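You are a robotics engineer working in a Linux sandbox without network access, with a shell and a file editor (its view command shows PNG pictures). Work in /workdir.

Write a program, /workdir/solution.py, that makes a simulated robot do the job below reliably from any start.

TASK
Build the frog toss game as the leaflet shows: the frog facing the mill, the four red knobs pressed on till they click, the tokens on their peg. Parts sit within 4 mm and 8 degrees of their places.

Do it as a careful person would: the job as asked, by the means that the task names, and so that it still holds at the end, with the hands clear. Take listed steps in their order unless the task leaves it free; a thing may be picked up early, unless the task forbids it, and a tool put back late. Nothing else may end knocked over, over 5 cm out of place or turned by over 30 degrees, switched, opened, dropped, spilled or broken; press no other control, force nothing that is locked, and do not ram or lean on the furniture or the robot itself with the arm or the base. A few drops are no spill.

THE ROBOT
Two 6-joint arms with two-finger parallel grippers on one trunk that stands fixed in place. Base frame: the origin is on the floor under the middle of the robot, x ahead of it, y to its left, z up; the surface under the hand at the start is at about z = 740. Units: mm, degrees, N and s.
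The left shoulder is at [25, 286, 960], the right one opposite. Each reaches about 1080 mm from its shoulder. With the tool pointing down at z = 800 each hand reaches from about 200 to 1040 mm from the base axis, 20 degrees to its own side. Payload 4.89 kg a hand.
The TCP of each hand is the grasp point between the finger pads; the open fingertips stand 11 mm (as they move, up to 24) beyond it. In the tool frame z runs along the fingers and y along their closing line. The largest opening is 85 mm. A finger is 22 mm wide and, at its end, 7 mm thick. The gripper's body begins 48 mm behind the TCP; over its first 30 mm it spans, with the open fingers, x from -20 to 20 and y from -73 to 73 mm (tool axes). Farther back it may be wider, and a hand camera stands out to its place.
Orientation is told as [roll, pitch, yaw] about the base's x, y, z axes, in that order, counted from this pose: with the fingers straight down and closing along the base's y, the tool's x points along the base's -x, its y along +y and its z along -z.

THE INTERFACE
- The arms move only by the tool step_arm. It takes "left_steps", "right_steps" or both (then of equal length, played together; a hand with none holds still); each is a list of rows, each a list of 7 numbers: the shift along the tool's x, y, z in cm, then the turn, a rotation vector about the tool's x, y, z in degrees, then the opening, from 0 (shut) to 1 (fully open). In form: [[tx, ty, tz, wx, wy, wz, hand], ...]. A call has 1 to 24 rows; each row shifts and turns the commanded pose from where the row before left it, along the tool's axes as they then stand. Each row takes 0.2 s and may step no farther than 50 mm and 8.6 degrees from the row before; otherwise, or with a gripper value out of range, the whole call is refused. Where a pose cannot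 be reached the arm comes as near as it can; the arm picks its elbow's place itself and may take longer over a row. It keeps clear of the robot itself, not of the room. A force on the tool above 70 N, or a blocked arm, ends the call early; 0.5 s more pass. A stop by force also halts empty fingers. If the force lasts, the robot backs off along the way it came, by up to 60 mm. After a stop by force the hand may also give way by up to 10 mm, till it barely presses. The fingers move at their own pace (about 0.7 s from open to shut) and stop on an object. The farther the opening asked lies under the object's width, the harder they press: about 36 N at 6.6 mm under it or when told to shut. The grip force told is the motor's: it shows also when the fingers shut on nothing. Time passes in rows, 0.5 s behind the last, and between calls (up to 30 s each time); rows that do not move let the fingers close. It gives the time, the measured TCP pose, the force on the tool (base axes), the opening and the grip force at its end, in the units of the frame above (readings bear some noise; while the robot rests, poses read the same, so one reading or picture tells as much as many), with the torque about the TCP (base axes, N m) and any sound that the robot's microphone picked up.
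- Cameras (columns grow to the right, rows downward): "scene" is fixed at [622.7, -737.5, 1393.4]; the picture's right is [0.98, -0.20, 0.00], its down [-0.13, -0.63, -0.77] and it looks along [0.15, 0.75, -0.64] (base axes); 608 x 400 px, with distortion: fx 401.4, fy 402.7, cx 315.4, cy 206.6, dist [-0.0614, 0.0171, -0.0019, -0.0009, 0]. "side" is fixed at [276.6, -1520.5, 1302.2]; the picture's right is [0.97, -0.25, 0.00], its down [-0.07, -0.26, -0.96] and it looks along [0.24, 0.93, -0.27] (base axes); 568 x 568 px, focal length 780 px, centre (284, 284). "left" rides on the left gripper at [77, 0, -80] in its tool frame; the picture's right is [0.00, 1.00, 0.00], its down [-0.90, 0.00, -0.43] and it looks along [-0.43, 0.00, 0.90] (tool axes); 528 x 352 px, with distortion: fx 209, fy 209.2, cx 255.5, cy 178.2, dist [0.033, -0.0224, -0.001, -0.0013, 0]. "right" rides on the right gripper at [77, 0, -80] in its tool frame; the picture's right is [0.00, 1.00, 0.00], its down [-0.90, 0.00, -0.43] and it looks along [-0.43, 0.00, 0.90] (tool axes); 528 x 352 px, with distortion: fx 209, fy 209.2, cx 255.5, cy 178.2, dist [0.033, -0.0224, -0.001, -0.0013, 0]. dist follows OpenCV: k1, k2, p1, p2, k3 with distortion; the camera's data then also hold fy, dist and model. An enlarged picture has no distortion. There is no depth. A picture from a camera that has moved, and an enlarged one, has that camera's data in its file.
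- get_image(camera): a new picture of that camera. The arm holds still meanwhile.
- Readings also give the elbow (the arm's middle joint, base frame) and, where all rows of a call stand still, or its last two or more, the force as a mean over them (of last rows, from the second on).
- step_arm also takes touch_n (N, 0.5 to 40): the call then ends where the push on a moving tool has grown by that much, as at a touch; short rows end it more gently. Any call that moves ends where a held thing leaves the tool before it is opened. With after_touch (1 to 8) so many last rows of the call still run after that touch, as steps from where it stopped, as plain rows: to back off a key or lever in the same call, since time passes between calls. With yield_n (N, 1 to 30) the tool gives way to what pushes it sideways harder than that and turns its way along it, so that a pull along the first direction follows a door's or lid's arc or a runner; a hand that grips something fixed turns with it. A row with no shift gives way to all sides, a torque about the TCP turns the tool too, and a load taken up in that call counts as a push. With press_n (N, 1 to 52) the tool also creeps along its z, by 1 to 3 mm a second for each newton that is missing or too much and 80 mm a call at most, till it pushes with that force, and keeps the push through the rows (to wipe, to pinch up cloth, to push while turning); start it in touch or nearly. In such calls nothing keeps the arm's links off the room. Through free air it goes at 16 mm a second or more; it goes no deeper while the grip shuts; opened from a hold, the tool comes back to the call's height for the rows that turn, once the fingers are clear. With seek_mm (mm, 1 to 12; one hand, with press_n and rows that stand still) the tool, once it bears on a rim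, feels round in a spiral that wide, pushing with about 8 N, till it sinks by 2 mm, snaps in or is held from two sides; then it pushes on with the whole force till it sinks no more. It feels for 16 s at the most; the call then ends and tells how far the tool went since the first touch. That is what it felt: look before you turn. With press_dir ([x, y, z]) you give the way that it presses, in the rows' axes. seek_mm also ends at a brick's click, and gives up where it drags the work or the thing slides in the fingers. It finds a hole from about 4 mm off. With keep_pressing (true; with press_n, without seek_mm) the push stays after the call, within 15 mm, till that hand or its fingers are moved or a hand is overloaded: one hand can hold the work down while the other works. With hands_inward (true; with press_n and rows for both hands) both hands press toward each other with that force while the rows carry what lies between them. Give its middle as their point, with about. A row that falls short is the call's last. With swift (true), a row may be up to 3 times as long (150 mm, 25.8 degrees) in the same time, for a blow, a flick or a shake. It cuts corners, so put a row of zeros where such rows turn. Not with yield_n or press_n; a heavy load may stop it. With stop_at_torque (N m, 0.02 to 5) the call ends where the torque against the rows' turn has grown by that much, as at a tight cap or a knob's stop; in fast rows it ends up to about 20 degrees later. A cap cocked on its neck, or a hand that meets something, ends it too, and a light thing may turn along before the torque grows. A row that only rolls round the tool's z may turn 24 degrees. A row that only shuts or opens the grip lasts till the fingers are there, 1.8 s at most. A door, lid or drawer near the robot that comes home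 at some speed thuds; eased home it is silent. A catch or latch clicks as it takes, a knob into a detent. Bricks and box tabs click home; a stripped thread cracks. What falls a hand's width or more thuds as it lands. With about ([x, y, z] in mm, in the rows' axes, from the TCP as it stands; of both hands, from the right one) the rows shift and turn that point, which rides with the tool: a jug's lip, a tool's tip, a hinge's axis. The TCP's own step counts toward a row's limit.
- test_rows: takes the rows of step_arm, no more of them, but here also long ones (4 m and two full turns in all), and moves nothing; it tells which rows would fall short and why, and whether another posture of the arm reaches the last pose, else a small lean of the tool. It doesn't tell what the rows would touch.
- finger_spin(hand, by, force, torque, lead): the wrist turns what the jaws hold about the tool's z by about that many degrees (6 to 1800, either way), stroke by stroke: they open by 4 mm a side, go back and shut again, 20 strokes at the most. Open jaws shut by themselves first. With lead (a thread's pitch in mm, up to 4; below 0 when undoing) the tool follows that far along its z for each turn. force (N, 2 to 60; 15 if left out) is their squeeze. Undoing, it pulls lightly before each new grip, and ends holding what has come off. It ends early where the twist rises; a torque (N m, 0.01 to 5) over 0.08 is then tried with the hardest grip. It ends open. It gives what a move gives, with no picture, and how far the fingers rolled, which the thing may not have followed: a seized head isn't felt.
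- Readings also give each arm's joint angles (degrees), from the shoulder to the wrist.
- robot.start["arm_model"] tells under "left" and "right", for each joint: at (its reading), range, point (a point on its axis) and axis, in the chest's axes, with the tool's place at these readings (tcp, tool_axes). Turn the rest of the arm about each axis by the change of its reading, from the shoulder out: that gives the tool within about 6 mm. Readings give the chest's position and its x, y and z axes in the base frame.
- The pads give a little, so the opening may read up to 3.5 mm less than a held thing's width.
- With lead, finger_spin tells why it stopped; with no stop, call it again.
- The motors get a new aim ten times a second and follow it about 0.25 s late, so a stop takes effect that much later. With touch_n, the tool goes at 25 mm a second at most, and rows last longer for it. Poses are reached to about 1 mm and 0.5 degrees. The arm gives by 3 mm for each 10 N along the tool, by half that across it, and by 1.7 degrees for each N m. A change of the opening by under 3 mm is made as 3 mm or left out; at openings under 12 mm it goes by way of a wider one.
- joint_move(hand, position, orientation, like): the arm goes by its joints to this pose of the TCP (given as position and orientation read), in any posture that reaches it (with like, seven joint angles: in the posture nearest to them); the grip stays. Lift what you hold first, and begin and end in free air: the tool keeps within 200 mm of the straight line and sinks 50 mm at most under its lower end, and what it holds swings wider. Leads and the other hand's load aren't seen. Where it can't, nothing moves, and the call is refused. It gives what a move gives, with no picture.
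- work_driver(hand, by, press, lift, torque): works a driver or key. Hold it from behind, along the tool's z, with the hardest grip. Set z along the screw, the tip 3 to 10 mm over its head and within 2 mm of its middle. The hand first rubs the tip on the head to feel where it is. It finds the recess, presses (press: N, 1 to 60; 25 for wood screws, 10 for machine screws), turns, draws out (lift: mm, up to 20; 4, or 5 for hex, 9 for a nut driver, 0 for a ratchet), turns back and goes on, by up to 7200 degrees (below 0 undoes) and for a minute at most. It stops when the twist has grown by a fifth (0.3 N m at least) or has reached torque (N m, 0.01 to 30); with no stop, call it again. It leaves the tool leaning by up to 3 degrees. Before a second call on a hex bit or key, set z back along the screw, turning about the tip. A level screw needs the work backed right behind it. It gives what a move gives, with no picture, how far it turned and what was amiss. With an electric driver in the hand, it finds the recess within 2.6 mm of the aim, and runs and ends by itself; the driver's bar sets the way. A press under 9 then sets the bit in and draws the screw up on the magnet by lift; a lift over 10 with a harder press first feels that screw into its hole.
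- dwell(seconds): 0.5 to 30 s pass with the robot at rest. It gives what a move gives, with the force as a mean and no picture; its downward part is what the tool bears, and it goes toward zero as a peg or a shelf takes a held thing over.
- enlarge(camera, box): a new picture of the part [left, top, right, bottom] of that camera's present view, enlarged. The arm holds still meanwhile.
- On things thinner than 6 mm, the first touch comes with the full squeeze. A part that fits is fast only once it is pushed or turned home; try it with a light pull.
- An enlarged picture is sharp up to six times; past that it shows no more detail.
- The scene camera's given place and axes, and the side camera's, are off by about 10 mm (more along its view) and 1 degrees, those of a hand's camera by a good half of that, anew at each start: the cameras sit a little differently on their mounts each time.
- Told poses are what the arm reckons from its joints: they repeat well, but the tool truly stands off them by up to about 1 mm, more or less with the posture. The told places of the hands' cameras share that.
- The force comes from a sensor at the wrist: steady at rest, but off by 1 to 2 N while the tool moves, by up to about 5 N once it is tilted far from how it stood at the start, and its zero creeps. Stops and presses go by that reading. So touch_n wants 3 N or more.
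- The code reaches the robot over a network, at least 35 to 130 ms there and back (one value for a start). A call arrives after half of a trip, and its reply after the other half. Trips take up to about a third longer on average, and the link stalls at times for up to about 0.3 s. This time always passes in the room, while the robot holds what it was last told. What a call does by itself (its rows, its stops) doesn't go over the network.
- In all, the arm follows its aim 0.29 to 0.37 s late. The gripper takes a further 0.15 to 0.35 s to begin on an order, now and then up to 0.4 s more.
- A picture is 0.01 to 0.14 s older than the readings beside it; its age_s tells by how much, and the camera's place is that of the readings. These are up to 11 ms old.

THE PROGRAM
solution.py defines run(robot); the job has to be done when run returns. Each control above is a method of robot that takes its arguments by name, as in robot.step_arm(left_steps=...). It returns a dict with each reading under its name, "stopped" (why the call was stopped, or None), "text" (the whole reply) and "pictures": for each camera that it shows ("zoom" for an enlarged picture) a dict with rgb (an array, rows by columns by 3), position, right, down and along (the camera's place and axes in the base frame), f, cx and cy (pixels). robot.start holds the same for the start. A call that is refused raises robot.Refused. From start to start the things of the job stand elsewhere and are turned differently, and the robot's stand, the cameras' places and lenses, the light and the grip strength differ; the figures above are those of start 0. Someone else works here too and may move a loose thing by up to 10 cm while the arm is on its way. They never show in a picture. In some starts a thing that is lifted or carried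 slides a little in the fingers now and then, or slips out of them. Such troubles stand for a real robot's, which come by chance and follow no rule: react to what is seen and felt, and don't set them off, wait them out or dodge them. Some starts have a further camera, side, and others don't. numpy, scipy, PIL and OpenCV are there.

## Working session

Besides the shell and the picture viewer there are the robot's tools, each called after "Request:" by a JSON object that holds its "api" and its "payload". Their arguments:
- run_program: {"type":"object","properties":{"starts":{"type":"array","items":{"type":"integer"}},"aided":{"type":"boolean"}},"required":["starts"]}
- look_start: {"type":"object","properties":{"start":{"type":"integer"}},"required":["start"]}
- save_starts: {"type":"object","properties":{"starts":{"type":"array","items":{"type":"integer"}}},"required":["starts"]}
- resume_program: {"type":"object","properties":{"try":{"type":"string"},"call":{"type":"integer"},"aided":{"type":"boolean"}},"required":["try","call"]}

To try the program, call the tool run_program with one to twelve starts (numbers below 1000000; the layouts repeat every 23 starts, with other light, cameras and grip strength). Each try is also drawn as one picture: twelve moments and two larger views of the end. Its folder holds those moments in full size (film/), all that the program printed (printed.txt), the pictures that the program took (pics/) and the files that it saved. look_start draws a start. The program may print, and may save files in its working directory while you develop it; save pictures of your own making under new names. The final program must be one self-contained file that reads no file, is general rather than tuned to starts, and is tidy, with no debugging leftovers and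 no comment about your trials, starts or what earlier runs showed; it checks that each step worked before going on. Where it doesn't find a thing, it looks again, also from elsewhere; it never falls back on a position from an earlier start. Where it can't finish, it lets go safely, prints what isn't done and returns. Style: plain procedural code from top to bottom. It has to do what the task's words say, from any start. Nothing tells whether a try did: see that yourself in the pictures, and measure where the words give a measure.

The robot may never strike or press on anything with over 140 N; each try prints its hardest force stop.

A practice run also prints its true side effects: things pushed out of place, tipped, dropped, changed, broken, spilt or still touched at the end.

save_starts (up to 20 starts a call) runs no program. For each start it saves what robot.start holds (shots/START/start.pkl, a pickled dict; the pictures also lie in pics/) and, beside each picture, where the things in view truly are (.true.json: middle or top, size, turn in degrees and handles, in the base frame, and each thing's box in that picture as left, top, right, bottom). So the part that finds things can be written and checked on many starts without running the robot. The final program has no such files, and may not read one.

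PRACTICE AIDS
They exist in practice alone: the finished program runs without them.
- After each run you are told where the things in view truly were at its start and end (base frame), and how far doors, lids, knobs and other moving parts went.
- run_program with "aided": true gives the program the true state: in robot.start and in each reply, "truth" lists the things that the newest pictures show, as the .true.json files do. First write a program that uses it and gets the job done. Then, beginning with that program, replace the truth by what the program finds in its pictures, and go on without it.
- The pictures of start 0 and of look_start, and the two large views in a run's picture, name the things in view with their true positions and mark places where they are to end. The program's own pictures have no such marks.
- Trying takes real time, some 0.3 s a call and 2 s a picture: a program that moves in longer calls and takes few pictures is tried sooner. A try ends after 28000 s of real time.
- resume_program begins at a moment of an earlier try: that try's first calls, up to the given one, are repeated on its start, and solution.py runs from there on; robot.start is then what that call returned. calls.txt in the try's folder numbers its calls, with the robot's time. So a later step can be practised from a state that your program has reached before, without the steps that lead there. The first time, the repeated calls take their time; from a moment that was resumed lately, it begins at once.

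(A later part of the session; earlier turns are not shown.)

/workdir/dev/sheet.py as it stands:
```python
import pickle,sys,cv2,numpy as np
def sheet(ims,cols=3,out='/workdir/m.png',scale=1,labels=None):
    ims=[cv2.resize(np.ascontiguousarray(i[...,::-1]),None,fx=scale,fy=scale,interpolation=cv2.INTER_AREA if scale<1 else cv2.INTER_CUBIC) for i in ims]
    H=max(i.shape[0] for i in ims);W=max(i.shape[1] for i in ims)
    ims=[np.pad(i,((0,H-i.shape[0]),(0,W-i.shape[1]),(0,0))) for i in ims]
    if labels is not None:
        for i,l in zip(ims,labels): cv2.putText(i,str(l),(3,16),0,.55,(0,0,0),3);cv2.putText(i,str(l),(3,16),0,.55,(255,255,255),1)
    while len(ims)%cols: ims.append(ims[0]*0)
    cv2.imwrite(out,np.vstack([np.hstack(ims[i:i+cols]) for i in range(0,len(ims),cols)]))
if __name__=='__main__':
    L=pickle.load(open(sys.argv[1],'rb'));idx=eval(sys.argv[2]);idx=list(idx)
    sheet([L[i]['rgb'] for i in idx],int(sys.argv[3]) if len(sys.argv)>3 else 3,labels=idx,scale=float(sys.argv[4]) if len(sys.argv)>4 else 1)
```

```bash
cd /workdir; cat src/g_plan.py src/h_act.py; cat dev/harness.py dev/build.py dev/common.py
```

```text
# ---------------------------------------------------------------- room for the arms

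def room(centres, radii, things, enough=15.0):
    """How far sets of balls stay from the table and from things; no more than enough is told."""
    flat, sizes = centres.reshape(-1, 3), np.broadcast_to(radii, centres.shape[:-1]).ravel()
    gaps = np.minimum(flat[:, 2] - sizes - TABLE, enough)
    for thing in things:
        corners = carry(thing.T, box(*zip(thing.model.low, thing.model.high)))
        near = np.arange(len(flat))
        for axis in (1, 0, 2):
            beyond = np.maximum(corners[:, axis].min() - flat[near, axis], flat[near, axis] - corners[:, axis].max())
            near = near[beyond < sizes[near] + gaps[near]]
        if len(near):
            gaps[near] = np.minimum(gaps[near], distance_to(thing.model.rough, carry(inv(thing.T), flat[near])) - sizes[near])
    return gaps.reshape(centres.shape[:-1]).min(-1)


def arm_room(hand, T, gap, things, enough=15.0):
    """The same for an arm at tool poses. Its big links count as a little bigger than they are."""
    centres, radii = arm_balls(hand, T, gap)
    return room(centres, radii + np.minimum(radii * 0.2, 8) * (radii > 15), things, enough)


def arms_apart(hand, T, gap):
    """How far an arm at tool poses stays from the other arm."""
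    centres, radii = arm_balls(hand, T, gap)
    others, sizes = arm_balls(OTHER[hand], tool(OTHER[hand]), finger_gap(OTHER[hand]))
    mine, theirs = radii > 7, sizes > 7
    return (norm(centres[..., mine, None, :] - others[theirs]) - radii[mine, None] - sizes[theirs]).min((-1, -2))


def obstacles(*but):
    return [thing for thing in world.things if all(thing is not other for other in but)]


def path_room(hand, path):
    """For each pose on a path, how clear the arm and what it holds stay; below zero where the arm cannot go."""
    held = world.held[hand]
    things = obstacles(*world.held.values())
    gaps = np.minimum(arm_room(hand, path, finger_gap(hand), things), arms_apart(hand, path, finger_gap(hand)) - 12)
    if held:
        gaps = np.minimum(gaps, room(carry(path @ held.grip, held.model.dots), 3.0, things))
    return np.where(posture(hand, path).spare < -1, -99, gaps)


def route(hand, goal):
    """Tool poses that lead clear of everything to a goal, as low and direct as may be; None if none are found."""
    start = tool(hand)
    ends = path_room(hand, np.array([start, goal]))
    low, upright = max(start[2, 3], goal[2, 3]), np.array([1, 0.4, 0.4, 1])
    for rise, draw_in, right_up in itertools.product((None, 0, 30, 70, 130, 220), (0, 60, 160), (False, True)):
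        stops = []
        for T in (start, goal) if rise is not None else ():
            inward = unit(SHOULDER * MIRROR[hand] - T[:3, 3]) * (draw_in, draw_in, 0)
            axes = tool_axes(hand, posture(hand, T).angles * upright) if right_up else T[:3, :3]
            stops.append(pose((*T[:2, 3], low + rise) + inward, axes))
        legs = list(zip([start] + stops, stops + [goal]))
        path = np.vstack([sweep(hand, A, B, 4) for A, B in legs])
        away = [norm(path[:, :3, 3] - T[:3, 3]) for T in (start, goal)]
        if (path_room(hand, path) >= np.min([np.full(len(path), 10), *(ends[:, None] - 0.5 + np.array(away) / 8)], 0).clip(-5)).all():
            return np.vstack([sweep(hand, A, B) for A, B in legs])
    return None


# ---------------------------------------------------------------- ways to hold a part

PINCHES = {"long divider": [(Y, 6, grid((0, 30), 0, 28))],
           "short divider": [(Y, 6, grid((22, 40), 0, 28))],
           "deck": [(Y, 44, grid(0, 40, 21))],
           "knob": [(X, 18.6, grid(0, 0, (11, 14)))],
           "frog": [(X, 40.6, grid(0, (2, 8), 17)), (Y, 38.6, grid((-13, 13), 0, 14))],
           "back board": [(Y, 8, np.array([(x, 0, 76 - abs(x) / 5) for x in (0, -30, 30, -60, 60)]))],
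           "post": [(X, 12, grid(0, 0, (25, 31))), (Y, 16, grid(0, 0, (25, 33)))],
           "mill": [(Y, 27.2, grid(0, 0, (0, 9)))],
           "bridge": [(Y, 14, np.array([(0, 0, 51), (18, 0, 44)])), (X, 58, grid(0, 0, 24))],
           "token": [(X, 32, grid(0, 0, 3.5))]}


@functools.cache
def grips(kind):
    """Tool poses in a part's frame that pinch it, their widths, and a cost for the less secure ones."""
    points, depth = bulk(kind)
    centre, found = points[depth < 0].mean(0), []
    for axis, width, contacts in PINCHES[kind]:
        contact, lean, roll, deep, aside = grid(range(len(contacts)), range(0, 360, 15), (0, 180), (2.5, 5, 9, 14), (-6, 0, 6)).T
        contact = contacts[contact.astype(int)]
        axes = turn(lean[:, None] * axis) @ np.c_[np.cross(axis, -Z), axis, -Z] @ turn(roll[:, None] * Z)
        T = pose(contact, axes) @ pose(np.c_[aside, 0 * aside, deep - fingertip(width)])
        balls = gripper_balls(width + 1.5)
        gaps = distance_to(SHAPES[kind].rough, carry(T, balls[:, :3]).reshape(-1, 3)).reshape(len(T), -1) - balls[:, 3]
        costs = 2.5 / deep + abs(aside) / 15 + norm((contact - centre)[:, :2]) / 60
        found.append([v[(gaps.min(1) > -0.6) & (gaps[:, balls[:, 3] > 5].min(1) > 3)] for v in (T, np.full(len(T), width), costs)])
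    return SimpleNamespace(**dict(zip(("T", "width", "cost"), map(np.concatenate, zip(*found)))))


def hold_costs(hand, kind, poses, chosen, things, own=()):
    """How awkward it is to hold a part with each chosen grip (columns) at each of its poses (rows); inf where it can't be."""
    grip, costs = grips(kind), np.full((len(poses), len(chosen)), np.inf)
    upward = poses[:, 2, :3] @ grip.T[chosen, :3, 2].T
    rows, columns = np.nonzero((upward < -0.48) & (abs(poses[:, 2, :3] @ grip.T[chosen, :3, 1].T) < 0.5))
    T = poses[rows] @ grip.T[chosen[columns]]
    spare = np.minimum(posture(hand, T).spare, posture(hand, shifted(T, Z * 50)).spare)
    cost = (np.degrees(np.arccos(-T[:, 2, 2].clip(-1, 1))) / 35) ** 2 + 4 * T[:, 2, 1] ** 2 + np.maximum(1 - spare / 30, 0) ** 2
    for width in np.unique(grip.width):
        some = np.flatnonzero((spare > 2) & (grip.width[chosen[columns]] == width))
        for opening, rise, others, needed in ((0, 0, things, 0.8), (8, 0, things, 0.8), (8, 14, [*things, *own], 0.8)):
            gaps = np.concatenate([arm_room(hand, shifted(T[part], Z * rise), width + opening, others, 6)
                                   for part in np.array_split(some, len(some) // 1500 + 1)])
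            cost[some] += 0.8 / np.maximum(gaps, needed)
            some = some[gaps > needed]
        costs[rows[some], columns[some]] = cost[some]
    return costs


def pick_costs(hand, part):
    """For each grip the least cost of taking a part where it is, and the pose of the part, among like ones, that has it."""
    poses = part.T @ SYMMETRIES[part.kind]
    costs = hold_costs(hand, part.kind, poses, np.arange(len(grips(part.kind).T)), obstacles(part), [part])
    return costs.min(0) + grips(part.kind).cost, poses[costs.argmin(0)]


def plan_move(part, targets, extra=0.0):
    """The cheapest way for one hand to bring a part to one of some poses, each with an extra cost; None if there is none."""
    plans = []
    for hand in HANDS:
        picks, poses = pick_costs(hand, part)
        chosen = np.flatnonzero(picks < np.inf)
        costs = hold_costs(hand, part.kind, targets, chosen, obstacles(part)) * 1.5 + picks[chosen] + np.reshape(extra, (-1, 1))
        if (costs < np.inf).any():
            row, column = np.unravel_index(costs.argmin(), costs.shape)
            grip = chosen[column]
            plans.append(SimpleNamespace(cost=costs.min(), hand=hand, source=poses[grip], target=targets[row],
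                                         grip=grips(part.kind).T[grip], width=grips(part.kind).width[grip]))
    return min(plans, key=lambda plan: plan.cost, default=None)


# ---------------------------------------------------------------- where the parts go

SEATS = {"long divider": [pose((0, 0, 10))], "short divider": [pose((0, 0, 10)) @ spun(90)], "deck": pose((0, 0, 50)) @ HALF_TURN,
         "knob": [pose((x, y, 12)) for x, y in CORNERS], "frog": [pose((0, 40, 18))], "back board": [pose((0, 88, 1))],
         "post": [pose((x, -24, 1)) for x in (-37, 37)], "mill": [pose((0, -24, 37.5))],
         "bridge": [pose((x, -6, 1)) for x in (-80, 80)], "token": [pose((0, -75, z)) for z in (16, 23, 30)]}


def base_of(kind):
    return all_of("cabinet" if kind in ("long divider", "short divider", "deck") else "deck")[0]


# ---------------------------------------------------------------- moving and looking

def note(*words):
    print("%6.0f" % world.now["time_s"], *words)


def carry_along():
    """Keeps held parts with their hands, and set parts with the game."""
    for hand, part in world.held.items():
        if part:
            part.T = tool(hand) @ part.grip
    for part in world.things:
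        if part.placed:
            part.T = base_of(part.kind).T @ part.seat


def move(hand, path, **options):
    stopped = follow(hand, path, **options)
    carry_along()
    return stopped


def travel(hand, goal):
    path = route(hand, goal)
    if path is None:
        raise Trouble(f"the {hand} arm finds no clear way")
    stopped = move(hand, path)
    if stopped:
        raise Trouble(f"the {hand} arm was stopped: {stopped}")


def park(hand):
    goal = pose((430, 560, 1080) * MIRROR[hand], np.diag([-1, 1, -1]))
    if norm(tool(hand)[:3, 3] - goal[:3, 3]) > 10:
        travel(hand, goal)


def look_at(hand, points, margin=8):
    """A picture by a hand's camera that some points just fit into."""
    view = SimpleNamespace(eye=tool(hand) @ world.mount[hand], f=LENS.f, centre=LENS.centre)
    pixels = project(view, points).clip(0, LENS.size)
    low, high = pixels.min(0) - margin, pixels.max(0) + margin
    return enlarge(hand, (low + high) / 2, np.clip((LENS.size / (high - low)).min(), 1, 6))


def dots_of(thing):
    return carry(thing.T, thing.model.dots)


SURVEY = [(880, 100, 0, 45, 560), (680, 440, 80, 35, 430), (620, 230, 140, 20, 330), (890, 150, 0, 15, 380),
          (830, 150, -75, 35, 430), (670, 40, -135, 30, 480), (620, 330, 0, 20, 290)]


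def survey():
    """Pictures of the whole table from stations of both hands."""
    pictures = []
    for hand in HANDS:
        park(OTHER[hand])
        side = MIRROR[hand][1]
        for x, y, azimuth, tilt, distance in SURVEY:
            goal = station(np.array([x, side * y, TABLE]), side * azimuth, tilt, distance)
            if route(hand, goal) is not None:
                travel(hand, goal)
                pictures += [enlarge(hand, middle, 2.8) for middle in grid((100, 260, 420), (62, 165))]
    return pictures


# ---------------------------------------------------------------- taking and setting down

RESTING = (np.eye(3), (2, 2, 0.5, 1, 1, 4))
DEPTHS = {"long divider": 40, "short divider": 40, "deck": 23, "knob": 11, "frog": 12, "back board": 11, "post": 11, "mill": 10,
          "bridge": 11, "token": 30}


def widest_opening(hand, T, width, things):
    """The opening, at most 24 mm more than a part's width, that leaves the fingers the most room at a pose."""
    openings = np.minimum(width + np.array([5, 8, 12, 17, 24]), 85)
    gaps = [min(arm_room(hand, np.array([T, shifted(T, Z * 14)]), opening, things).min(), (opening - width) / 2) for opening in openings]
    return openings[np.argmax(gaps)]


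def check_hold(hand, pictures=None):
    """Looks how a part sits in the fingers."""
    part = world.held[hand]
    if finger_gap(hand) < part.width - 4.5:
        raise Trouble(f"the {part.kind} is not in the fingers")
    pictures = [look_at(hand, dots_of(part))]
    before = part.T
    for reach in (4, 1.5):
        found = fit([part], [(tool(hand)[:3, :3], (1, 0.4, 1, 0.7, 3, 0.7))], pictures, reach)[0]
    part.grip = inv(tool(hand)) @ part.T
    note("held", part.kind, "found %.2f gap %.1f" % (found, finger_gap(hand)), delta(before, part.T, part, tool(hand)))
    show(pictures, [part], "held")


def take(part, plan):
    hand, grasp = plan.hand, plan.source @ plan.grip
    park(OTHER[hand])
    world.opening[hand] = widest_opening(hand, grasp, plan.width, obstacles(part))
    rise = max(dots_of(part)[:, 2].max() - grasp[2, 3] + 45, 45)
    travel(hand, shifted(grasp, Z * rise))
    before, pictures = part.T, [look_at(hand, dots_of(part))]
    found = fit([part], [RESTING], pictures, 2.5)[0]
    note("hover", part.kind, hand, "found %.2f" % found, delta(before, part.T, part), "open", world.opening[hand])
    show(pictures, [part], "hover")
    grasp = part.T @ inv(before) @ grasp
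    move(hand, [shifted(grasp, Z * (rise - 10))])
    stopped = move(hand, sweep(hand, tool(hand), grasp), touch_n=6)
    note("down", stopped, delta(grasp, tool(hand)))
    if tool(hand)[2, 3] > grasp[2, 3] + 2.5:
        raise Trouble("the fingers met something")
    set_fingers(hand, 0)
    part.grip, part.width, world.held[hand] = inv(plan.grip), plan.width, part
    offset = (inv(tool(hand)) @ grasp)[:3, 3] * (1, 0, 1)
    part.grip = shifted(part.grip, offset) @ inv(plan.source) @ before
    note("shut gap %.1f" % finger_gap(hand), world.now[hand + "_wrist_force"])
    stopped = move(hand, sweep(hand, tool(hand), shifted(tool(hand), Z * 45)))
    check_hold(hand)


def let_go(hand):
    part = world.held[hand]
    set_fingers(hand, widest_opening(hand, tool(hand), part.width, obstacles(part)))
    world.held[hand] = None
    move(hand, sweep(hand, tool(hand), shifted(tool(hand), Z * max(dots_of(part)[:, 2].max() - tool(hand)[2, 3] + 45, 45))))


def set_in(hand, seat):
    part = world.held[hand]
    base, depth = base_of(part.kind), DEPTHS[part.kind] - (seat[2, 3] - 16 if part.kind == "token" else 0)

    def above(height):
        return shifted(base.T @ seat, Z * height) @ inv(part.grip)

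    travel(hand, above(depth + 14))
    for _ in range(2):
        both = np.vstack([dots_of(part), carry(base.T @ seat, part.model.dots)])
        pictures = [look_at(hand, both), look_at(hand, np.vstack([both, dots_of(base)]))]
        before = part.T, base.T
        found = fit([part, base], [(tool(hand)[:3, :3], (0.5, 0.3, 0.5, 0.5, 1.5, 0.5)), STANDING], pictures, 2.5)
        part.grip = inv(tool(hand)) @ part.T
        note("over", found.round(2), "part", delta(before[0], part.T, part), "base", delta(before[1], base.T, base))
        show(pictures, [part, base], "over")
        move(hand, [above(depth + 8), above(depth + 4)])
        note("   off", delta(above(depth + 4), tool(hand)))
    stopped = move(hand, [above(depth + 1), above(0), above(-1)], touch_n=6)
    note("down", stopped, delta(above(0), tool(hand)), world.now[hand + "_wrist_force"])
    if tool(hand)[2, 3] > above(2)[2, 3]:
        stopped = move(hand, [tool(hand)], press_n=12, seek_mm=3, press_dir=(-tool(hand)[2, :3]).tolist())
        note("seek", delta(above(0), tool(hand)), world.now["text"][:400])
    let_go(hand)
    part.placed, part.seat = True, seat
    carry_along()
    pictures = [look_at(hand, dots_of(part))]
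    before = part.T
    found = fit([part], [(np.eye(3), (1, 1, 3, 3, 3, 3))], pictures, 2.5)[0]
    note("set", part.kind, "found %.2f" % found, delta(before, part.T, part))
    show(pictures, [part, base], "set")
# dev helpers, executed in the program's namespace
import pickle,os,time
np.set_printoptions(suppress=True,precision=2,linewidth=200)
def delta(A,B,thing=None,frame=None):
    c=thing.model.middle if thing else np.zeros(3);R=np.eye(3) if frame is None else frame[:3,:3]
    return '[%5.2f %5.2f %5.2f |%5.2f %5.2f %5.2f]'%(*((point(B,c)-point(A,c))@R),*(turn_of(B[:3,:3]@A[:3,:3].T)@R))
SHOWN=[0]
def show(pictures,things,label):
    for p in pictures:
        im=cv2.resize(p.rgb,None,fx=1.25,fy=1.25,interpolation=cv2.INTER_CUBIC)
        for t,c in zip(things,[(0,255,255),(255,0,255),(0,255,0)]*9):
            for u in (project(p,outline(t,p)[0])+.5)*1.25-.5: cv2.circle(im,(int(u[0]*16),int(u[1]*16)),9,c,-1,cv2.LINE_AA,4)
        SHOWN[0]+=1;cv2.putText(im,'%d %s %s'%(SHOWN[0],label,things[0].kind if things else ''),(4,16),0,.55,(255,255,255),1)
        cv2.imwrite('v%03d_%s.jpg'%(SHOWN[0],label),im[...,::-1],[cv2.IMWRITE_JPEG_QUALITY,88])
class Counted:
    def __init__(s,robot,n=0): s.r=robot;s.n=n;s.start=robot.start;s.Refused=robot.Refused
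    def __getattr__(s,k):
        def f(**a):
            s.n+=1;return getattr(s.r,k)(**a)
        return f
def checkpoint(label=''):
    T=[{k:v for k,v in vars(t).items() if k not in('model','name')} for t in world.things]
    held={h:[i for i,t in enumerate(world.things) if t is p] for h,p in world.held.items()}
    rest={k:v for k,v in vars(world).items() if k not in('robot','now','things','held','log','logs','notes','pictures')}
    pickle.dump((T,held,rest,world.robot.n),open('ck%d.pkl'%world.robot.n,'wb'));print('--- call',world.robot.n,label,'cpu %.0f'%time.process_time())
def restore(robot,f):
    T,held,rest,n=pickle.load(open('/workdir/runs/'+f,'rb'));vars(world).update(rest);world.things=[]
    for d in T:
        t=new_thing(d['kind'],d['T']);vars(t).update(d);world.things.append(t)
    world.held={h:world.things[i[0]] if i else None for h,i in held.items()};world.robot=Counted(robot,n);world.now=robot.start;world.logs=[];world.notes=[]
import sys,glob
def source(names=None):
    return ''.join(open(f).read() for f in sorted(glob.glob('/workdir/src/*.py')) if names is None or f.split('/')[-1][0] in names)
import sys,time,pickle,glob,json; sys.path.insert(0,'/workdir/dev')
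import numpy as np
from sheet import sheet
np.set_printoptions(suppress=True,precision=2,linewidth=170)
KIND={'green game cabinet':'cabinet','long divider':'long divider','short divider':'short divider','cream game deck':'deck','green back board':'back board','brass frog':'frog','black mill post':'post','blue bridge':'bridge','red paddle mill':'mill','brass token':'token','red corner knob':'knob'}
def truth(s):
    T={}
    for f in glob.glob(f'/workdir/shots/{s%23}/pics/*.true.json'):
        for t in json.load(open(f))['things']: T[(t['name'],tuple(t['centre']))]=dict(t,kind=KIND[t['name']])
    return list(T.values())
def load(s,G):
    """survey pictures of start s, brought up to date; G = globals with the program in it"""
    import cv2
    L=pickle.load(open('/workdir/dev/S%d.pkl'%s,'rb'))
    for p in L:
        p.masks={};p.soft=cv2.GaussianBlur(p.rgb,(0,0),.7);o=G['OTHER'][p.hand]
        p.balls=[np.concatenate(q) for q in zip(G['arm_balls'](p.hand,p.tool,85.),G['arm_balls'](o,G['pose']((430,560,1080)*G['MIRROR'][o],np.diag([-1.,1,-1])),85.))]
    return L
def overlay(G,p,things,sc=1.5,crop=None,at=None):
    import cv2
    im=cv2.resize(p.rgb,None,fx=sc,fy=sc,interpolation=cv2.INTER_CUBIC)
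    for t in things:
        for u in (G['project'](p,G['outline'](t,p)[0])+.5)*sc-.5: cv2.circle(im,(int(u[0]*16),int(u[1]*16)),9,(0,255,255),-1,cv2.LINE_AA,4)
    if crop:
        u=((G['project'](p,G['middle_of'](things[0]) if at is None else at)+.5)*sc).astype(int);x=max(0,u[0]-crop//2);y=max(0,u[1]-crop//2);im=im[y:y+crop,x:x+crop]
    return im
```

```bash
cd /workdir; cat src/f_find.py
```

```text
# ---------------------------------------------------------------- finding things by their colour

def coloured(picture, colour):
    """How well each pixel fits a colour of the game (0 to 255)."""
    if colour not in picture.masks:
        red, green, blue = cv2.split(np.log(picture.soft + np.float32(3)))
        u, v, light = red - green, blue - green, np.maximum(np.maximum(red, green), blue)
        around = cv2.resize(cv2.medianBlur(np.uint8(light[::4, ::4] * 45), 31), light.shape[::-1]) / np.float32(45)
        margin = {"red": lambda: u + 0.55 * v - 0.33,
                  "blue": lambda: np.minimum(v - 0.12, -u - 0.05),
                  "green": lambda: np.minimum(-u - 0.14, 0.1 - v),
                  "brass": lambda: np.minimum(-0.27 - v - 1.9 * u, u + 0.1),
                  "black": lambda: np.minimum((around - light - 0.55) / 2, 0.15 + 0.2 * (around - light - 0.6) - np.maximum(abs(u - 0.08), abs(v + 0.2) / 2)),
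                  "white": lambda: np.minimum(0.1 - np.maximum(abs(u - 0.02), abs(v + 0.03)), (light - 4.4) / 3)}[colour]()
        picture.masks[colour] = np.uint8(np.clip(0.5 + margin / 0.12, 0, 1) * 255)
    return picture.masks[colour]


PLAN = SimpleNamespace(low=np.array([400.0, -600.0]), size=(270, 460), step=3.0)


def plan_view(picture, image, height):
    """An image of the picture's size, as it falls on a level plane."""
    plane = np.c_[X * PLAN.step, Y * PLAN.step, (*PLAN.low, height) - picture.eye[:3, 3]]
    warp = np.c_[X * picture.f, Y * picture.f, (*picture.centre, 1)] @ picture.eye[:3, :3].T @ plane
    return cv2.warpPerspective(image, warp, PLAN.size, flags=cv2.WARP_INVERSE_MAP | cv2.INTER_LINEAR)


def seen_from(group, points):
    seen = np.any([in_frame(picture, points, 1) for picture in group], 0)
    seen[seen] = unhidden(group[0].eye[:3, 3], points[seen], world.things, group[0].balls)
    return seen


def colour_volume(group, colour, heights):
    """What one station shows of a colour on level planes, by x, y and height."""
    return np.dstack([np.max([plan_view(picture, coloured(picture, colour), height) for picture in group], 0).T for height in heights])


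def colour_spots(pictures, colour):
    """Places, not taken by known things, at which the stations agree on a patch of a colour; the surest come first."""
    heights, stations = np.arange(TABLE + 5, TABLE + 110, 6), stations_of(pictures)
    volumes = [colour_volume(group, colour, heights) for group in stations]
    votes = ndimage.uniform_filter(np.sum(volumes, 0, np.float32) / 255, (3, 3, 1))
    cells = np.argwhere((votes > 1.3) & (votes == ndimage.maximum_filter(votes, (5, 5, 3))))
    places = np.c_[PLAN.low + PLAN.step * cells[:, :2], heights[cells[:, 2]]]
    seen = np.array([seen_from(group, places) for group in stations])
    ayes = (seen * np.array([volume[tuple(cells.T)] / 255 for volume in volumes])).sum(0)
    merit = ayes / (seen.sum(0) + 1.2)
    around = ndimage.uniform_filter(votes, (29, 29, 1))[tuple(cells.T)] / votes[tuple(cells.T)]
    return places[merit > 0.45][np.argsort((around - 1.5 * merit)[merit > 0.45])]


def ground(places, things):
    """The height of the highest surface at each of some places (x, y)."""
    heights = np.arange(TABLE + 0.5, TABLE + 150)
    columns = np.array([(x, y, z) for x, y in places for z in heights])
    filled = np.zeros(len(columns), bool)
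    for thing in things:
        if norm(middle_of(thing)[:2] - places).min() < thing.model.radius:
            filled |= distance_to(thing.model.rough, carry(inv(thing.T), columns)) < 0
    return np.maximum((filled.reshape(len(places), -1) * (heights + 0.5)).max(1), TABLE)


@functools.cache
def coloured_body(kind):
    """The centre of a part's coloured body, and points spread through it, counted from there."""
    points, depth = bulk(kind)
    points = spread(points[(depth < -0.6) & (abs(points[:, 0]) < (20.5 if kind == "mill" else np.inf))][:5000], 520)
    return points.mean(0), np.float32(points - points.mean(0))


def colour_patches(pictures, colour, place, cell):
    """For the nearest stations, the view around a place in cells of a size: 1 has the colour, -1 has not, 0 is hidden."""
    patches = []
    for group in sorted(stations_of(pictures), key=lambda group: norm(group[0].eye[:3, 3] - place) / group[0].f):
        back = group[0].eye[:3, 3] - place
        axes = turn(turn_onto(Z, back))
        points = place + np.c_[grid(*[np.arange(-40, 41) * cell] * 2), np.zeros(81 * 81)] @ axes.T
        group = [picture for picture in group if in_frame(picture, points[::7]).any()]
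        if len(patches) < 8 and any(in_frame(picture, place) for picture in group):
            blurred = points + grid((-0.35, 0.35), (-0.35, 0.35), 0)[:, None] @ axes.T * cell
            fits = np.max([sample(coloured(picture, colour), project(picture, blurred)) for picture in group], (0, 1))
            nearer = points.reshape(81, 81, 3)[1::3, 1::3].reshape(-1, 3)
            seen = seen_from(group, nearer + unit(group[0].eye[:3, 3] - nearer) * np.maximum(place[2] + 3 - nearer[:, 2:], 0) * 1.5)
            values = (fits.reshape(81, 81) / 127.5 - 1) * np.kron(seen.reshape(27, 27), np.ones((3, 3)))
            patches.append(SimpleNamespace(values=np.float32(values.T), axes=np.float32(axes), distance=np.float32(norm(back))))
    return patches


def silhouette_scores(body, turns, shifts, patches, cell):
    """How much of the colour the silhouette of a body covers, by turn and shift, as a share of its own area."""
    scores, areas = 0, 1
    for patch in patches:
        seen = body @ (np.float32(turns).transpose(0, 2, 1) @ patch.axes)
        cells = (seen[..., :2] / (cell - seen[..., 2:] * (cell / patch.distance)) + 14).astype(int).clip(0, 27)
        silhouettes = np.zeros((len(turns), 28 * 28), np.float32)
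        silhouettes[np.arange(len(turns))[:, None], cells[..., 0] * 28 + cells[..., 1]] = 1
        places = grid(*[np.arange(28) + 26.5] * 2) + (shifts @ patch.axes)[:, None, :2] / cell
        values = sample(patch.values, places)
        scores, areas = scores + silhouettes @ values.T, areas + silhouettes.mean(0) @ (0.2 + 0.8 * abs(values).mean(0))
    return scores / areas


def likely_poses(pictures, kind, place):
    """The poses of a part near a place whose silhouettes fit its colour best, with a score for each."""
    centre, body = coloured_body(kind)
    cell = float(norm(body).max()) / 11
    anyhow, resting = Rotation.random(350, 0).as_matrix(), (ANY_TURN[:, None] @ resting_poses(kind)).reshape(-1, 4, 4)
    patches, shifts = colour_patches(pictures, COLOURS[kind], place, cell), grid(*[np.arange(-5, 6) * 2 * cell] * 3)
    if len(patches) < 2:
        return []
    scores = silhouette_scores(body, anyhow[:120], shifts, patches, cell)
    place = place + shifts[np.sort(scores, 0)[-10:].mean(0).argmax()]
    patches, shifts = colour_patches(pictures, COLOURS[kind], place, cell), grid(*[np.arange(-4, 5) * 0.8 * cell] * 3)
    levels = np.unique(ground(place[:2] + grid((-12, 0, 12), (-12, 0, 12)), world.things))
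    turns, guesses = np.vstack([resting[:, :3, :3], anyhow]), []
    for scatter in (0, 7):
        scores = silhouette_scores(body, turns, shifts, patches, cell)
        lowest = (turns[:, 2] @ (SHAPES[kind].corners - centre).T).min(1)[:, None] + (place + shifts)[:, 2]
        scores -= 0.05 * np.maximum(TABLE - lowest - 0.4 * cell, 0) / cell
        if not scatter:
            scores[:len(resting)] += 0.04 * (abs(lowest[:len(resting), :, None] - levels).min(2) < 0.5 * cell)
        best = np.argsort(-scores.max(1))[:30]
        guesses += [(scores[k].max(), pose(place + shifts[scores[k].argmax()] - turns[k] @ centre, turns[k])) for k in best]
        turns = turn(np.random.default_rng(0).normal(0, 6, (300, 3))) @ np.repeat(turns[best], 10, 0)
    chosen = []
    for score, T in sorted(guesses, key=lambda guess: -guess[0]):
        if len(chosen) < 5 and all(apartness(kind, T, other) > 0.1 * SHAPES[kind].radius for _, other in chosen):
            chosen.append((score, T))
    return chosen


def apartness(kind, A, B):
    """How far a part's surface in one pose stands off from that in another."""
    return np.sort(distance_to(SHAPES[kind].rough, carry(inv(A) @ B, SHAPES[kind].dots)))[-4]


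def best_pictures(pictures, place, count):
    """For the stations that show a place largest, the picture of each that has it nearest its middle."""
    shown = [min(group, key=lambda picture: norm(project(picture, place) - LENS.size / 2))
             for group in stations_of(pictures)]
    shown = [picture for picture in shown if in_frame(picture, place, -10)]
    return sorted(shown, key=lambda picture: norm(picture.eye[:3, 3] - place) / picture.f)[:count]


def plausible(thing):
    """Whether a thing rests on something without being sunk into it."""
    dots = carry(thing.T, thing.model.dots)
    gaps = [distance_to(other.model.rough, carry(inv(other.T), dots)) for other in world.things
            if norm(middle_of(other) - middle_of(thing)) < other.model.radius + thing.model.radius]
    gaps = np.sort(np.min([dots[:, 2] - TABLE] + gaps, 0))
    return bool(gaps[0] < 6 and gaps[22] > -2.5)


def recognise(pictures, kinds, place):
    """The part, of some kinds that share a colour, that the pictures show at a place; None if there is none."""
    results = []
    for kind in kinds:
        guesses = likely_poses(pictures, kind, place)
        for score, T in guesses:
            if score > max(guesses[0][0] - 0.12, 0.33):
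                thing = new_thing(kind, T)
                for reach in (3.5, 2):
                    found = fit([thing], [LOOSE], best_pictures(pictures, middle_of(thing), 7), reach)[0]
                thing.found = found
                results += [(found + score / 2, found, score, thing)] * plausible(thing)
                if found > 0.7 and kind != "knob":
                    break
    world.log = results
    merit, found, score, thing = max(results, key=lambda result: result[0], default=(0, 0, 0, None))
    return thing if found > 0.42 and merit > 0.72 else None


def find_by_colour(pictures, kinds):
    """Adds missing parts of these kinds to the known things, as far as the pictures show them."""
    for colour in dict.fromkeys(COLOURS[kind] for kind in kinds if missing(kind)):
        tried = []
        for place in colour_spots(pictures, colour):
            wanted = [kind for kind in kinds if COLOURS[kind] == colour and missing(kind)]
            taken = any(distance_to(thing.model.rough, carry(inv(thing.T), [place]))[0] < (10 if thing.kind in wanted + kinds else 2)
                        for thing in world.things)
            if wanted and not taken and len(tried) < 14 and all(norm(place - other) > 14 for other in tried):
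                tried.append(place)
                thing = recognise(pictures, wanted, place)
                world.logs.append((place, thing, world.log))
                world.things += [thing] if thing else []


def all_of(kind):
    return [thing for thing in world.things if thing.kind == kind]


def missing(kind):
    return COUNTS[kind] - len(all_of(kind))


# ---------------------------------------------------------------- finding flat-topped things by their outline

def level_edges(pictures, height):
    """A plan of the edges that all views put at the same place on a level: their strength by doubled angle."""
    total, count = np.zeros((*PLAN.size[::-1], 2), np.float32), np.full((*PLAN.size[::-1], 1), 1.5, np.float32)
    for picture in pictures:
        seen = cv2.erode(plan_view(picture, np.ones(picture.rgb.shape[:2], np.uint8), height), np.ones((5, 5)))
        left, top, width, depth = cv2.boundingRect(seen)
        part = np.s_[top:top + depth, left:left + width]
        if seen.any():
            logs = np.log(plan_view(picture, cv2.GaussianBlur(picture.rgb, (0, 0), 1.5), height)[part] + np.float32(15))
            dx, dy = (cv2.Sobel(logs, cv2.CV_32F, *order) for order in ((1, 0), (0, 1)))
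            xx, xy, yy = ((a * b).sum(2) for a, b in ((dx, dx), (dx, dy), (dy, dy)))
            total[part] += np.dstack([xx - yy, 2 * xy]) * (seen[part] / (xx + yy + 0.8))[..., None]
            count[part] += seen[part][..., None]
    total /= count
    return total - cv2.GaussianBlur(total, (0, 0), 3)


def match_outline(pictures, model, height):
    """The level moves that best lay a shape's edges at a height over the table on those in the pictures."""
    level = model.sharp & (abs(model.at[:, 2] - height) < 0.3) & (abs(model.along[:, 2]) < 0.1)
    points, along = (v[level, 0] + 1j * v[level, 1] for v in (model.at, model.along))
    half, best = int(abs(points).max() / PLAN.step) + 2, []
    edges = np.pad(level_edges(pictures, TABLE + height), ((half, half), (half, half), (0, 0)))
    for yaw in np.arange(0, 360, 2.5):
        spin = np.exp(1j * np.radians(yaw))
        stencil = np.zeros((2 * half + 1, 2 * half + 1), np.complex64)
        cells = np.round(np.array([(points * spin).imag, (points * spin).real]) / PLAN.step).astype(int) + half
        np.add.at(stencil, tuple(cells), -(along * spin) ** 2 / abs(along))
        scores = cv2.matchTemplate(edges, cv2.GaussianBlur(np.dstack([stencil.real, stencil.imag]), (0, 0), 0.7), cv2.TM_CCORR)
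        _, score, _, cell = cv2.minMaxLoc(scores)
        best.append((score, yaw, *(PLAN.low + PLAN.step * np.array(cell))))
    peaks = sorted((row for k, row in enumerate(best) if row >= max(best[k - 1], best[(k + 1) % len(best)])), reverse=True)
    return [pose((x, y, TABLE), turn(Z * yaw)) for score, yaw, x, y in peaks[:3] if score > 0.6 * peaks[0][0]]


def match_leaflet(pictures):
    """The poses at which the leaflet's white margins, and what is beside them, fit the pictures best."""
    heights = np.arange(12, 160, 21)
    white = np.sum([colour_volume(group, "white", TABLE + heights) for group in stations_of(pictures)], 0, np.float32)
    white, best = ndimage.uniform_filter(white, (2, 2, 1)), []
    marks = [(side * (210 - 8 * sign), 0.577 * (height - 4.7), level, sign)
             for level, height in enumerate(heights) for side in BOTH for sign in BOTH]
    marks = np.array(marks + [(x, 10 * sign - 4, 0, sign / 2) for x in range(-200, 201, 40) for sign in BOTH])
    for yaw in np.arange(-135, -45, 1.5):
        cells = np.round(marks[:, :3] @ turn(Z * yaw)[:2].T / PLAN.step).astype(int)
        scores = sum(sign * np.roll(white[..., int(level)], -cell, (0, 1)) for cell, (_, _, level, sign) in zip(cells, marks))
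        best.append((scores.max(), yaw, *(PLAN.low + PLAN.step * np.array(np.unravel_index(scores.argmax(), scores.shape)))))
    return [pose((x, y, TABLE), turn(Z * yaw)) for _, yaw, x, y in sorted(best, reverse=True)[:3]]


def showing(pictures, thing, count):
    """So many of the pictures that show a good part of a thing."""
    near = [picture for picture in pictures if in_frame(picture, carry(thing.T, thing.model.dots)).mean() > 0.1]
    return near[::len(near) // count + 1]


def add_standing(pictures, kind, guesses):
    """Adds the thing that stands on the table at the best of some guesses, with the parts that the pictures show in it."""
    results = []
    for T in guesses:
        thing = new_thing(kind, T)
        for reach in (7, 2.5):
            found = fit([thing], [STANDING], showing(pictures, thing, 12), reach)[0]
        results.append((found, thing.T))
    found, T = max(results, key=lambda result: result[0], default=(0, None))
    world.notes.append((kind, [round(float(r[0]), 2) for r in results]))
    if found > 0.5:
        parts = [new_thing(part, T @ pose(place)) for part, place in HOLDS.get(kind, [])]
        world.things += [new_thing(kind.replace("full ", ""), T)] + parts
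        for part in parts:
            if fit([part], [(np.eye(3), (1, 1, 0.4, 0.5, 0.5, 1))], showing(pictures, part, 12), 2)[0] < 0.35:
                world.things.remove(part)


def find_everything(pictures):
    for kind, height in (("cabinet", 50), ("deck", 12), ("tray", 16)):
        if not all_of(kind):
            add_standing(pictures, kind, match_outline(pictures, SHAPES[kind], height))
    if not all_of("rack"):
        slides = pose(grid((-4, 4), (-2.5, 2.5), 0))
        add_standing(pictures, "full rack", [T @ slide for T in match_outline(pictures, SHAPES["full rack"], 46) for slide in slides])
    if not all_of("leaflet"):
        add_standing(pictures, "leaflet", match_leaflet(pictures))
    find_by_colour(pictures, list(COLOURS))
```

```bash
cd /workdir; head -90 runs/014_start27/printed.txt | cut -c1-260; ls runs/014_start27 | head -80
```

```text
{}
--- call 100 long divider cpu 48
    65 plan long divider left cost 1.3 tilts 0 0
   102 hover long divider left found 0.91 [ 0.04 -0.95  0.12 |-0.25 -0.23  0.03] open 30
   106 down None [-0.64  0.44  0.20 | 0.10  0.22  0.13]
   108 shut gap 5.9 [0.5, 0.0, 1.0]
   110 held long divider found 0.60 gap 5.9 [ 0.16 -0.63 -0.11 |-0.99  1.68  0.84]
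   113 over [0.81 0.79] part [-0.07  0.21  0.35 |-1.17  2.91  1.14] base [ 0.06 -0.37 -0.08 |-0.05  0.03  0.04]
   115    off [ 0.32  0.54 -0.03 |-0.02 -0.26  0.23]
   115 over [0.8  0.77] part [ 0.02  0.17  0.20 |-0.21  0.17  0.03] base [-0.46  0.28  0.02 |-0.03 -0.01  0.03]
   117    off [-0.14 -0.12  0.15 | 0.24  0.18 -0.22]
   119 down stopped in row 2 (left hand): the force on the tool changed by as much as was asked; the commanded pose now lies on the row's line, as far along as the tool got [-0.84 -0.42 23.55 |-0.07 -0.46 -0.17] [1.2, -0.2, 0.0]
   136 seek [-0.74 -2.32 19.65 | 0.38  0.74 -2.10] time_s: 136.4
left_position: [666.2, 136.8, 806.5]
left_orientation: [-0.3, -4.5, 16.4]
left_wrist_force: [-4.9, 0.9, 9.8]
left_mean force: [-0.06, -0.05, 8.02]
left_torque: [0.05, 0.04, 0.26]
left_finger_gap: 6.4
left_finger_force: 31.0
left_joint angles: [14.2, 36.1, 0.0, 96.1, 136.1, 92.0, 30.5]
left_elbow: [300.9, 352.1, 1304.2]
right_position: [429.8, -559.7, 1080.2]
right_orientation: [0.1, 
   140 set long divider found 0.51 [ 0.40 -0.98  4.06 |-1.49  2.69 -1.21]
--- call 120 short divider cpu 49
   140 plan short divider left cost 1.6 tilts 0 0
   145 hover short divider left found 0.64 [-0.28  0.30  0.05 | 0.07  0.31 -0.27] open 30
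   149 down None [-0.53 -0.30  0.11 |-0.06  0.16  0.24]
   151 shut gap 5.9 [-0.2, -0.3, 0.9]
   153 held short divider found 0.77 gap 5.9 [-0.14 -0.31 -1.51 |-0.73  5.82 -0.01]
   156 over [0.75 0.51] part [-0.04 -0.02  0.27 | 0.21  0.09 -0.03] base [ 1.08 -0.06  0.11 | 0.13  0.02  0.08]
   158    off [-0.52  0.39  1.97 | 0.49  0.03 -0.30]
   158 over [0.75 0.51] part [-0.04 -0.01  0.22 | 0.02  0.00  0.11] base [-0.42 -0.15  0.08 | 0.04 -0.01  0.09]
   160    off [ 0.38 -0.47 -0.89 | 0.13  0.14  0.20]
   161 down stopped in row 2 (left hand): the force on the tool changed by as much as was asked; the commanded pose now lies on the row's line, as far along as the tool got [ 0.38 -0.47 41.51 | 0.19 -0.04  0.22] [-0.7, 0.4, 0.6]
   173 seek [-1.52 -1.17 36.01 | 0.39  0.57  3.37] time_s: 172.7
left_position: [674.5, 118.7, 823.9]
left_orientation: [-1.0, -5.5, -67.6]
left_wrist_force: [-0.5, 0.1, 0.9]
left_mean force: [-1.71, -0.23, 7.29]
left_torque: [0.03, 0.02, -0.03]
left_finger_gap: 5.9
left_finger_force: 30.8
left_joint angles: [13.0, 36.0, 0.0, 92.5, 130.8, 84.9, -54.6]
left_elbow: [301.8, 356.9, 1304.0]
right_position: [430.0, -559.7, 1080.1]
right_orientation: [0.
   176 set short divider found 0.17 [ 0.01  0.02 -0.08 | 0.23 -0.83  0.87]
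--- call 139 deck cpu 49
   176 plan deck left cost 2.0 tilts 0 0
   180 hover deck left found 0.91 [-0.29  0.71  0.17 |-0.10  0.09  0.02] open 68
   184 down None [-0.80 -0.18 -0.08 |-0.01 -0.06 -0.29]
   186 shut gap 44.0 [0.1, -0.8, 0.7]
   188 held deck found 0.76 gap 44.0 [-0.19 -0.01 -0.18 | 0.02  0.05 -0.26]
   194 over [0.41 0.  ] part [ 0.49  0.04 -0.76 |-0.51  1.72 -0.29] base [ 0.00  0.00  0.00 | 0.00  0.00  0.00]
   196    off [ 0.39  0.18  0.53 | 0.36  0.18 -0.08]
   196 over [0.52 0.  ] part [ 0.19  0.00 -0.99 |-0.08 -0.01  0.05] base [ 0.00  0.00  0.00 | 0.00  0.00  0.00]
   198    off [-0.59 -0.60 -0.10 |-0.19  0.00 -0.05]
   200 down stopped in row 2 (left hand): the force on the tool changed by as much as was asked; the commanded pose now lies on the row's line, as far along as the tool got [ 0.51 -0.20 25.30 | 0.31  0.07  0.07] [-0.2, 0.3, -1.5]
   208 seek [ 2.81  3.00 14.40 | 1.12 -1.98 -0.32] time_s: 207.8
left_position: [684.6, 104.1, 839.2]
left_orientation: [-0.4, 4.1, -161.3]
left_wrist_force: [-0.6, 0.2, 0.2]
left_mean force: [-0.46, -0.02, 5.17]
left_torque: [-0.02, 0.0, 0.06]
left_finger_gap: 44.0
left_finger_force: 31.9
left_joint angles: [16.7, 36.9, 0.0, 88.1, 128.0, 92.7, -144.6]
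left_elbow: [302.1, 340.1, 1300.0]
right_position: [430.1, -559.7, 1080.1]
right_orientation: [0
   211 set deck found 0.16 [-0.17  0.04  1.27 | 0.36 -0.91 -0.52]
--- call 159 knob cpu 50
   211 plan knob left cost 6.7 tilts 42 44
   217 hover knob left found 0.96 [-1.30  1.36  0.18 |-1.97 -1.93  0.06] open 42.6
   221 down None [-0.26 -0.56 -0.32 | 0.14 -0.05  0.39]
   223 shut gap 18.7 [0.8, 3.8, -3.0]
   224 held knob found 0.93 gap 18.7 [-0.85 -0.05  0.63 |-0.06  0.98  0.79]
   230 over [0.84 0.18] part [ 0.06  0.09  0.54 |-1.00  1.31 -0.03] base [ 0.12 -1.14 -0.05 | 0.02 -0.03  0.39]
   232    off [-0.06 -0.82  5.86 |-0.53 -0.24  0.72]
   232 over [0.76 0.18] part [ 0.03  0.05 -0.22 | 2.01 -2.38 -0.01] base [-0.13 -1.40  0.04 |-0.00  0.02  0.36]
   234    off [ 0.32 -0.43  5.05 |-0.11 -0.17  0.35]
   235 down stopped in row 2 (left hand): the force on the tool changed by as much as was asked; the commanded pose now lies on the row's line, as far along as the tool got [ 0.62 -0.03 21.05 |-0.47  0.24  0.54] [-5.3, 0.0, 4.3]
   252 seek [-0.88  0.27 20.45 |-0.65 -0.15  1.27] time_s: 251.8
left_position: [751.6, 276.3, 850.9]
left_orientation: [-0.1, 45.1, 65.4]
left_wrist_force: [0.4, -2.9, 7.0]
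left_mean force: [-2.0, -0.32, 6.22]
left_torque: [-0.38, -0.15, 0.29]
calls.txt
ck100.pkl
ck120.pkl
ck139.pkl
ck159.pkl
ck178.pkl
ck198.pkl
ck217.pkl
ck236.pkl
ck255.pkl
ck274.pkl
ck293.pkl
ck314.pkl
ck333.pkl
ck352.pkl
film
film.png
pics
printed.txt
solution.py
v001_hover.jpg
v002_held.jpg
v003_over.jpg
v004_over.jpg
v005_over.jpg
v006_over.jpg
v007_set.jpg
v008_hover.jpg
v009_held.jpg
v010_over.jpg
v011_over.jpg
v012_over.jpg
v013_over.jpg
v014_set.jpg
v015_hover.jpg
v016_held.jpg
v017_over.jpg
v018_over.jpg
v019_over.jpg
v020_over.jpg
v021_set.jpg
v022_hover.jpg
v023_held.jpg
v024_over.jpg
v025_over.jpg
v026_over.jpg
v027_over.jpg
v028_set.jpg
v029_hover.jpg
v030_held.jpg
v031_over.jpg
v032_over.jpg
v033_over.jpg
v034_over.jpg
v035_set.jpg
v036_hover.jpg
v037_held.jpg
v038_over.jpg
v039_over.jpg
v040_over.jpg
v041_over.jpg
v042_set.jpg
v043_hover.jpg
v044_held.jpg
v045_over.jpg
v046_over.jpg
v047_over.jpg
v048_over.jpg
v049_set.jpg
v050_hover.jpg
v051_held.jpg
v052_over.jpg
v053_over.jpg
v054_over.jpg
v055_over.jpg
v056_set.jpg
v057_hover.jpg
v058_held.jpg
v059_over.jpg
v060_over.jpg
```

```bash
cd /workdir; cat dev/sheet.py; python - <<'E'
import cv2,numpy as np
d='runs/014_start27/'
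ims=[cv2.imread(d+f) for f in ['v001_hover.jpg','v002_held.jpg','v003_over.jpg','v004_over.jpg','v005_over.jpg','v007_set.jpg']]
cv2.imwrite('m.png',np.vstack([np.hstack(ims[i:i+2]) for i in (0,2,4)]))
E
```

```text
import pickle,sys,cv2,numpy as np
def sheet(ims,cols=3,out='/workdir/m.png',scale=1,labels=None):
    ims=[cv2.resize(np.ascontiguousarray(i[...,::-1]),None,fx=scale,fy=scale,interpolation=cv2.INTER_AREA if scale<1 else cv2.INTER_CUBIC) for i in ims]
    H=max(i.shape[0] for i in ims);W=max(i.shape[1] for i in ims)
    ims=[np.pad(i,((0,H-i.shape[0]),(0,W-i.shape[1]),(0,0))) for i in ims]
    if labels is not None:
        for i,l in zip(ims,labels): cv2.putText(i,str(l),(3,16),0,.55,(0,0,0),3);cv2.putText(i,str(l),(3,16),0,.55,(255,255,255),1)
    while len(ims)%cols: ims.append(ims[0]*0)
    cv2.imwrite(out,np.vstack([np.hstack(ims[i:i+cols]) for i in range(0,len(ims),cols)]))
if __name__=='__main__':
    L=pickle.load(open(sys.argv[1],'rb'));idx=eval(sys.argv[2]);idx=list(idx)
    sheet([L[i]['rgb'] for i in idx],int(sys.argv[3]) if len(sys.argv)>3 else 3,labels=idx,scale=float(sys.argv[4]) if len(sys.argv)>4 else 1)
```

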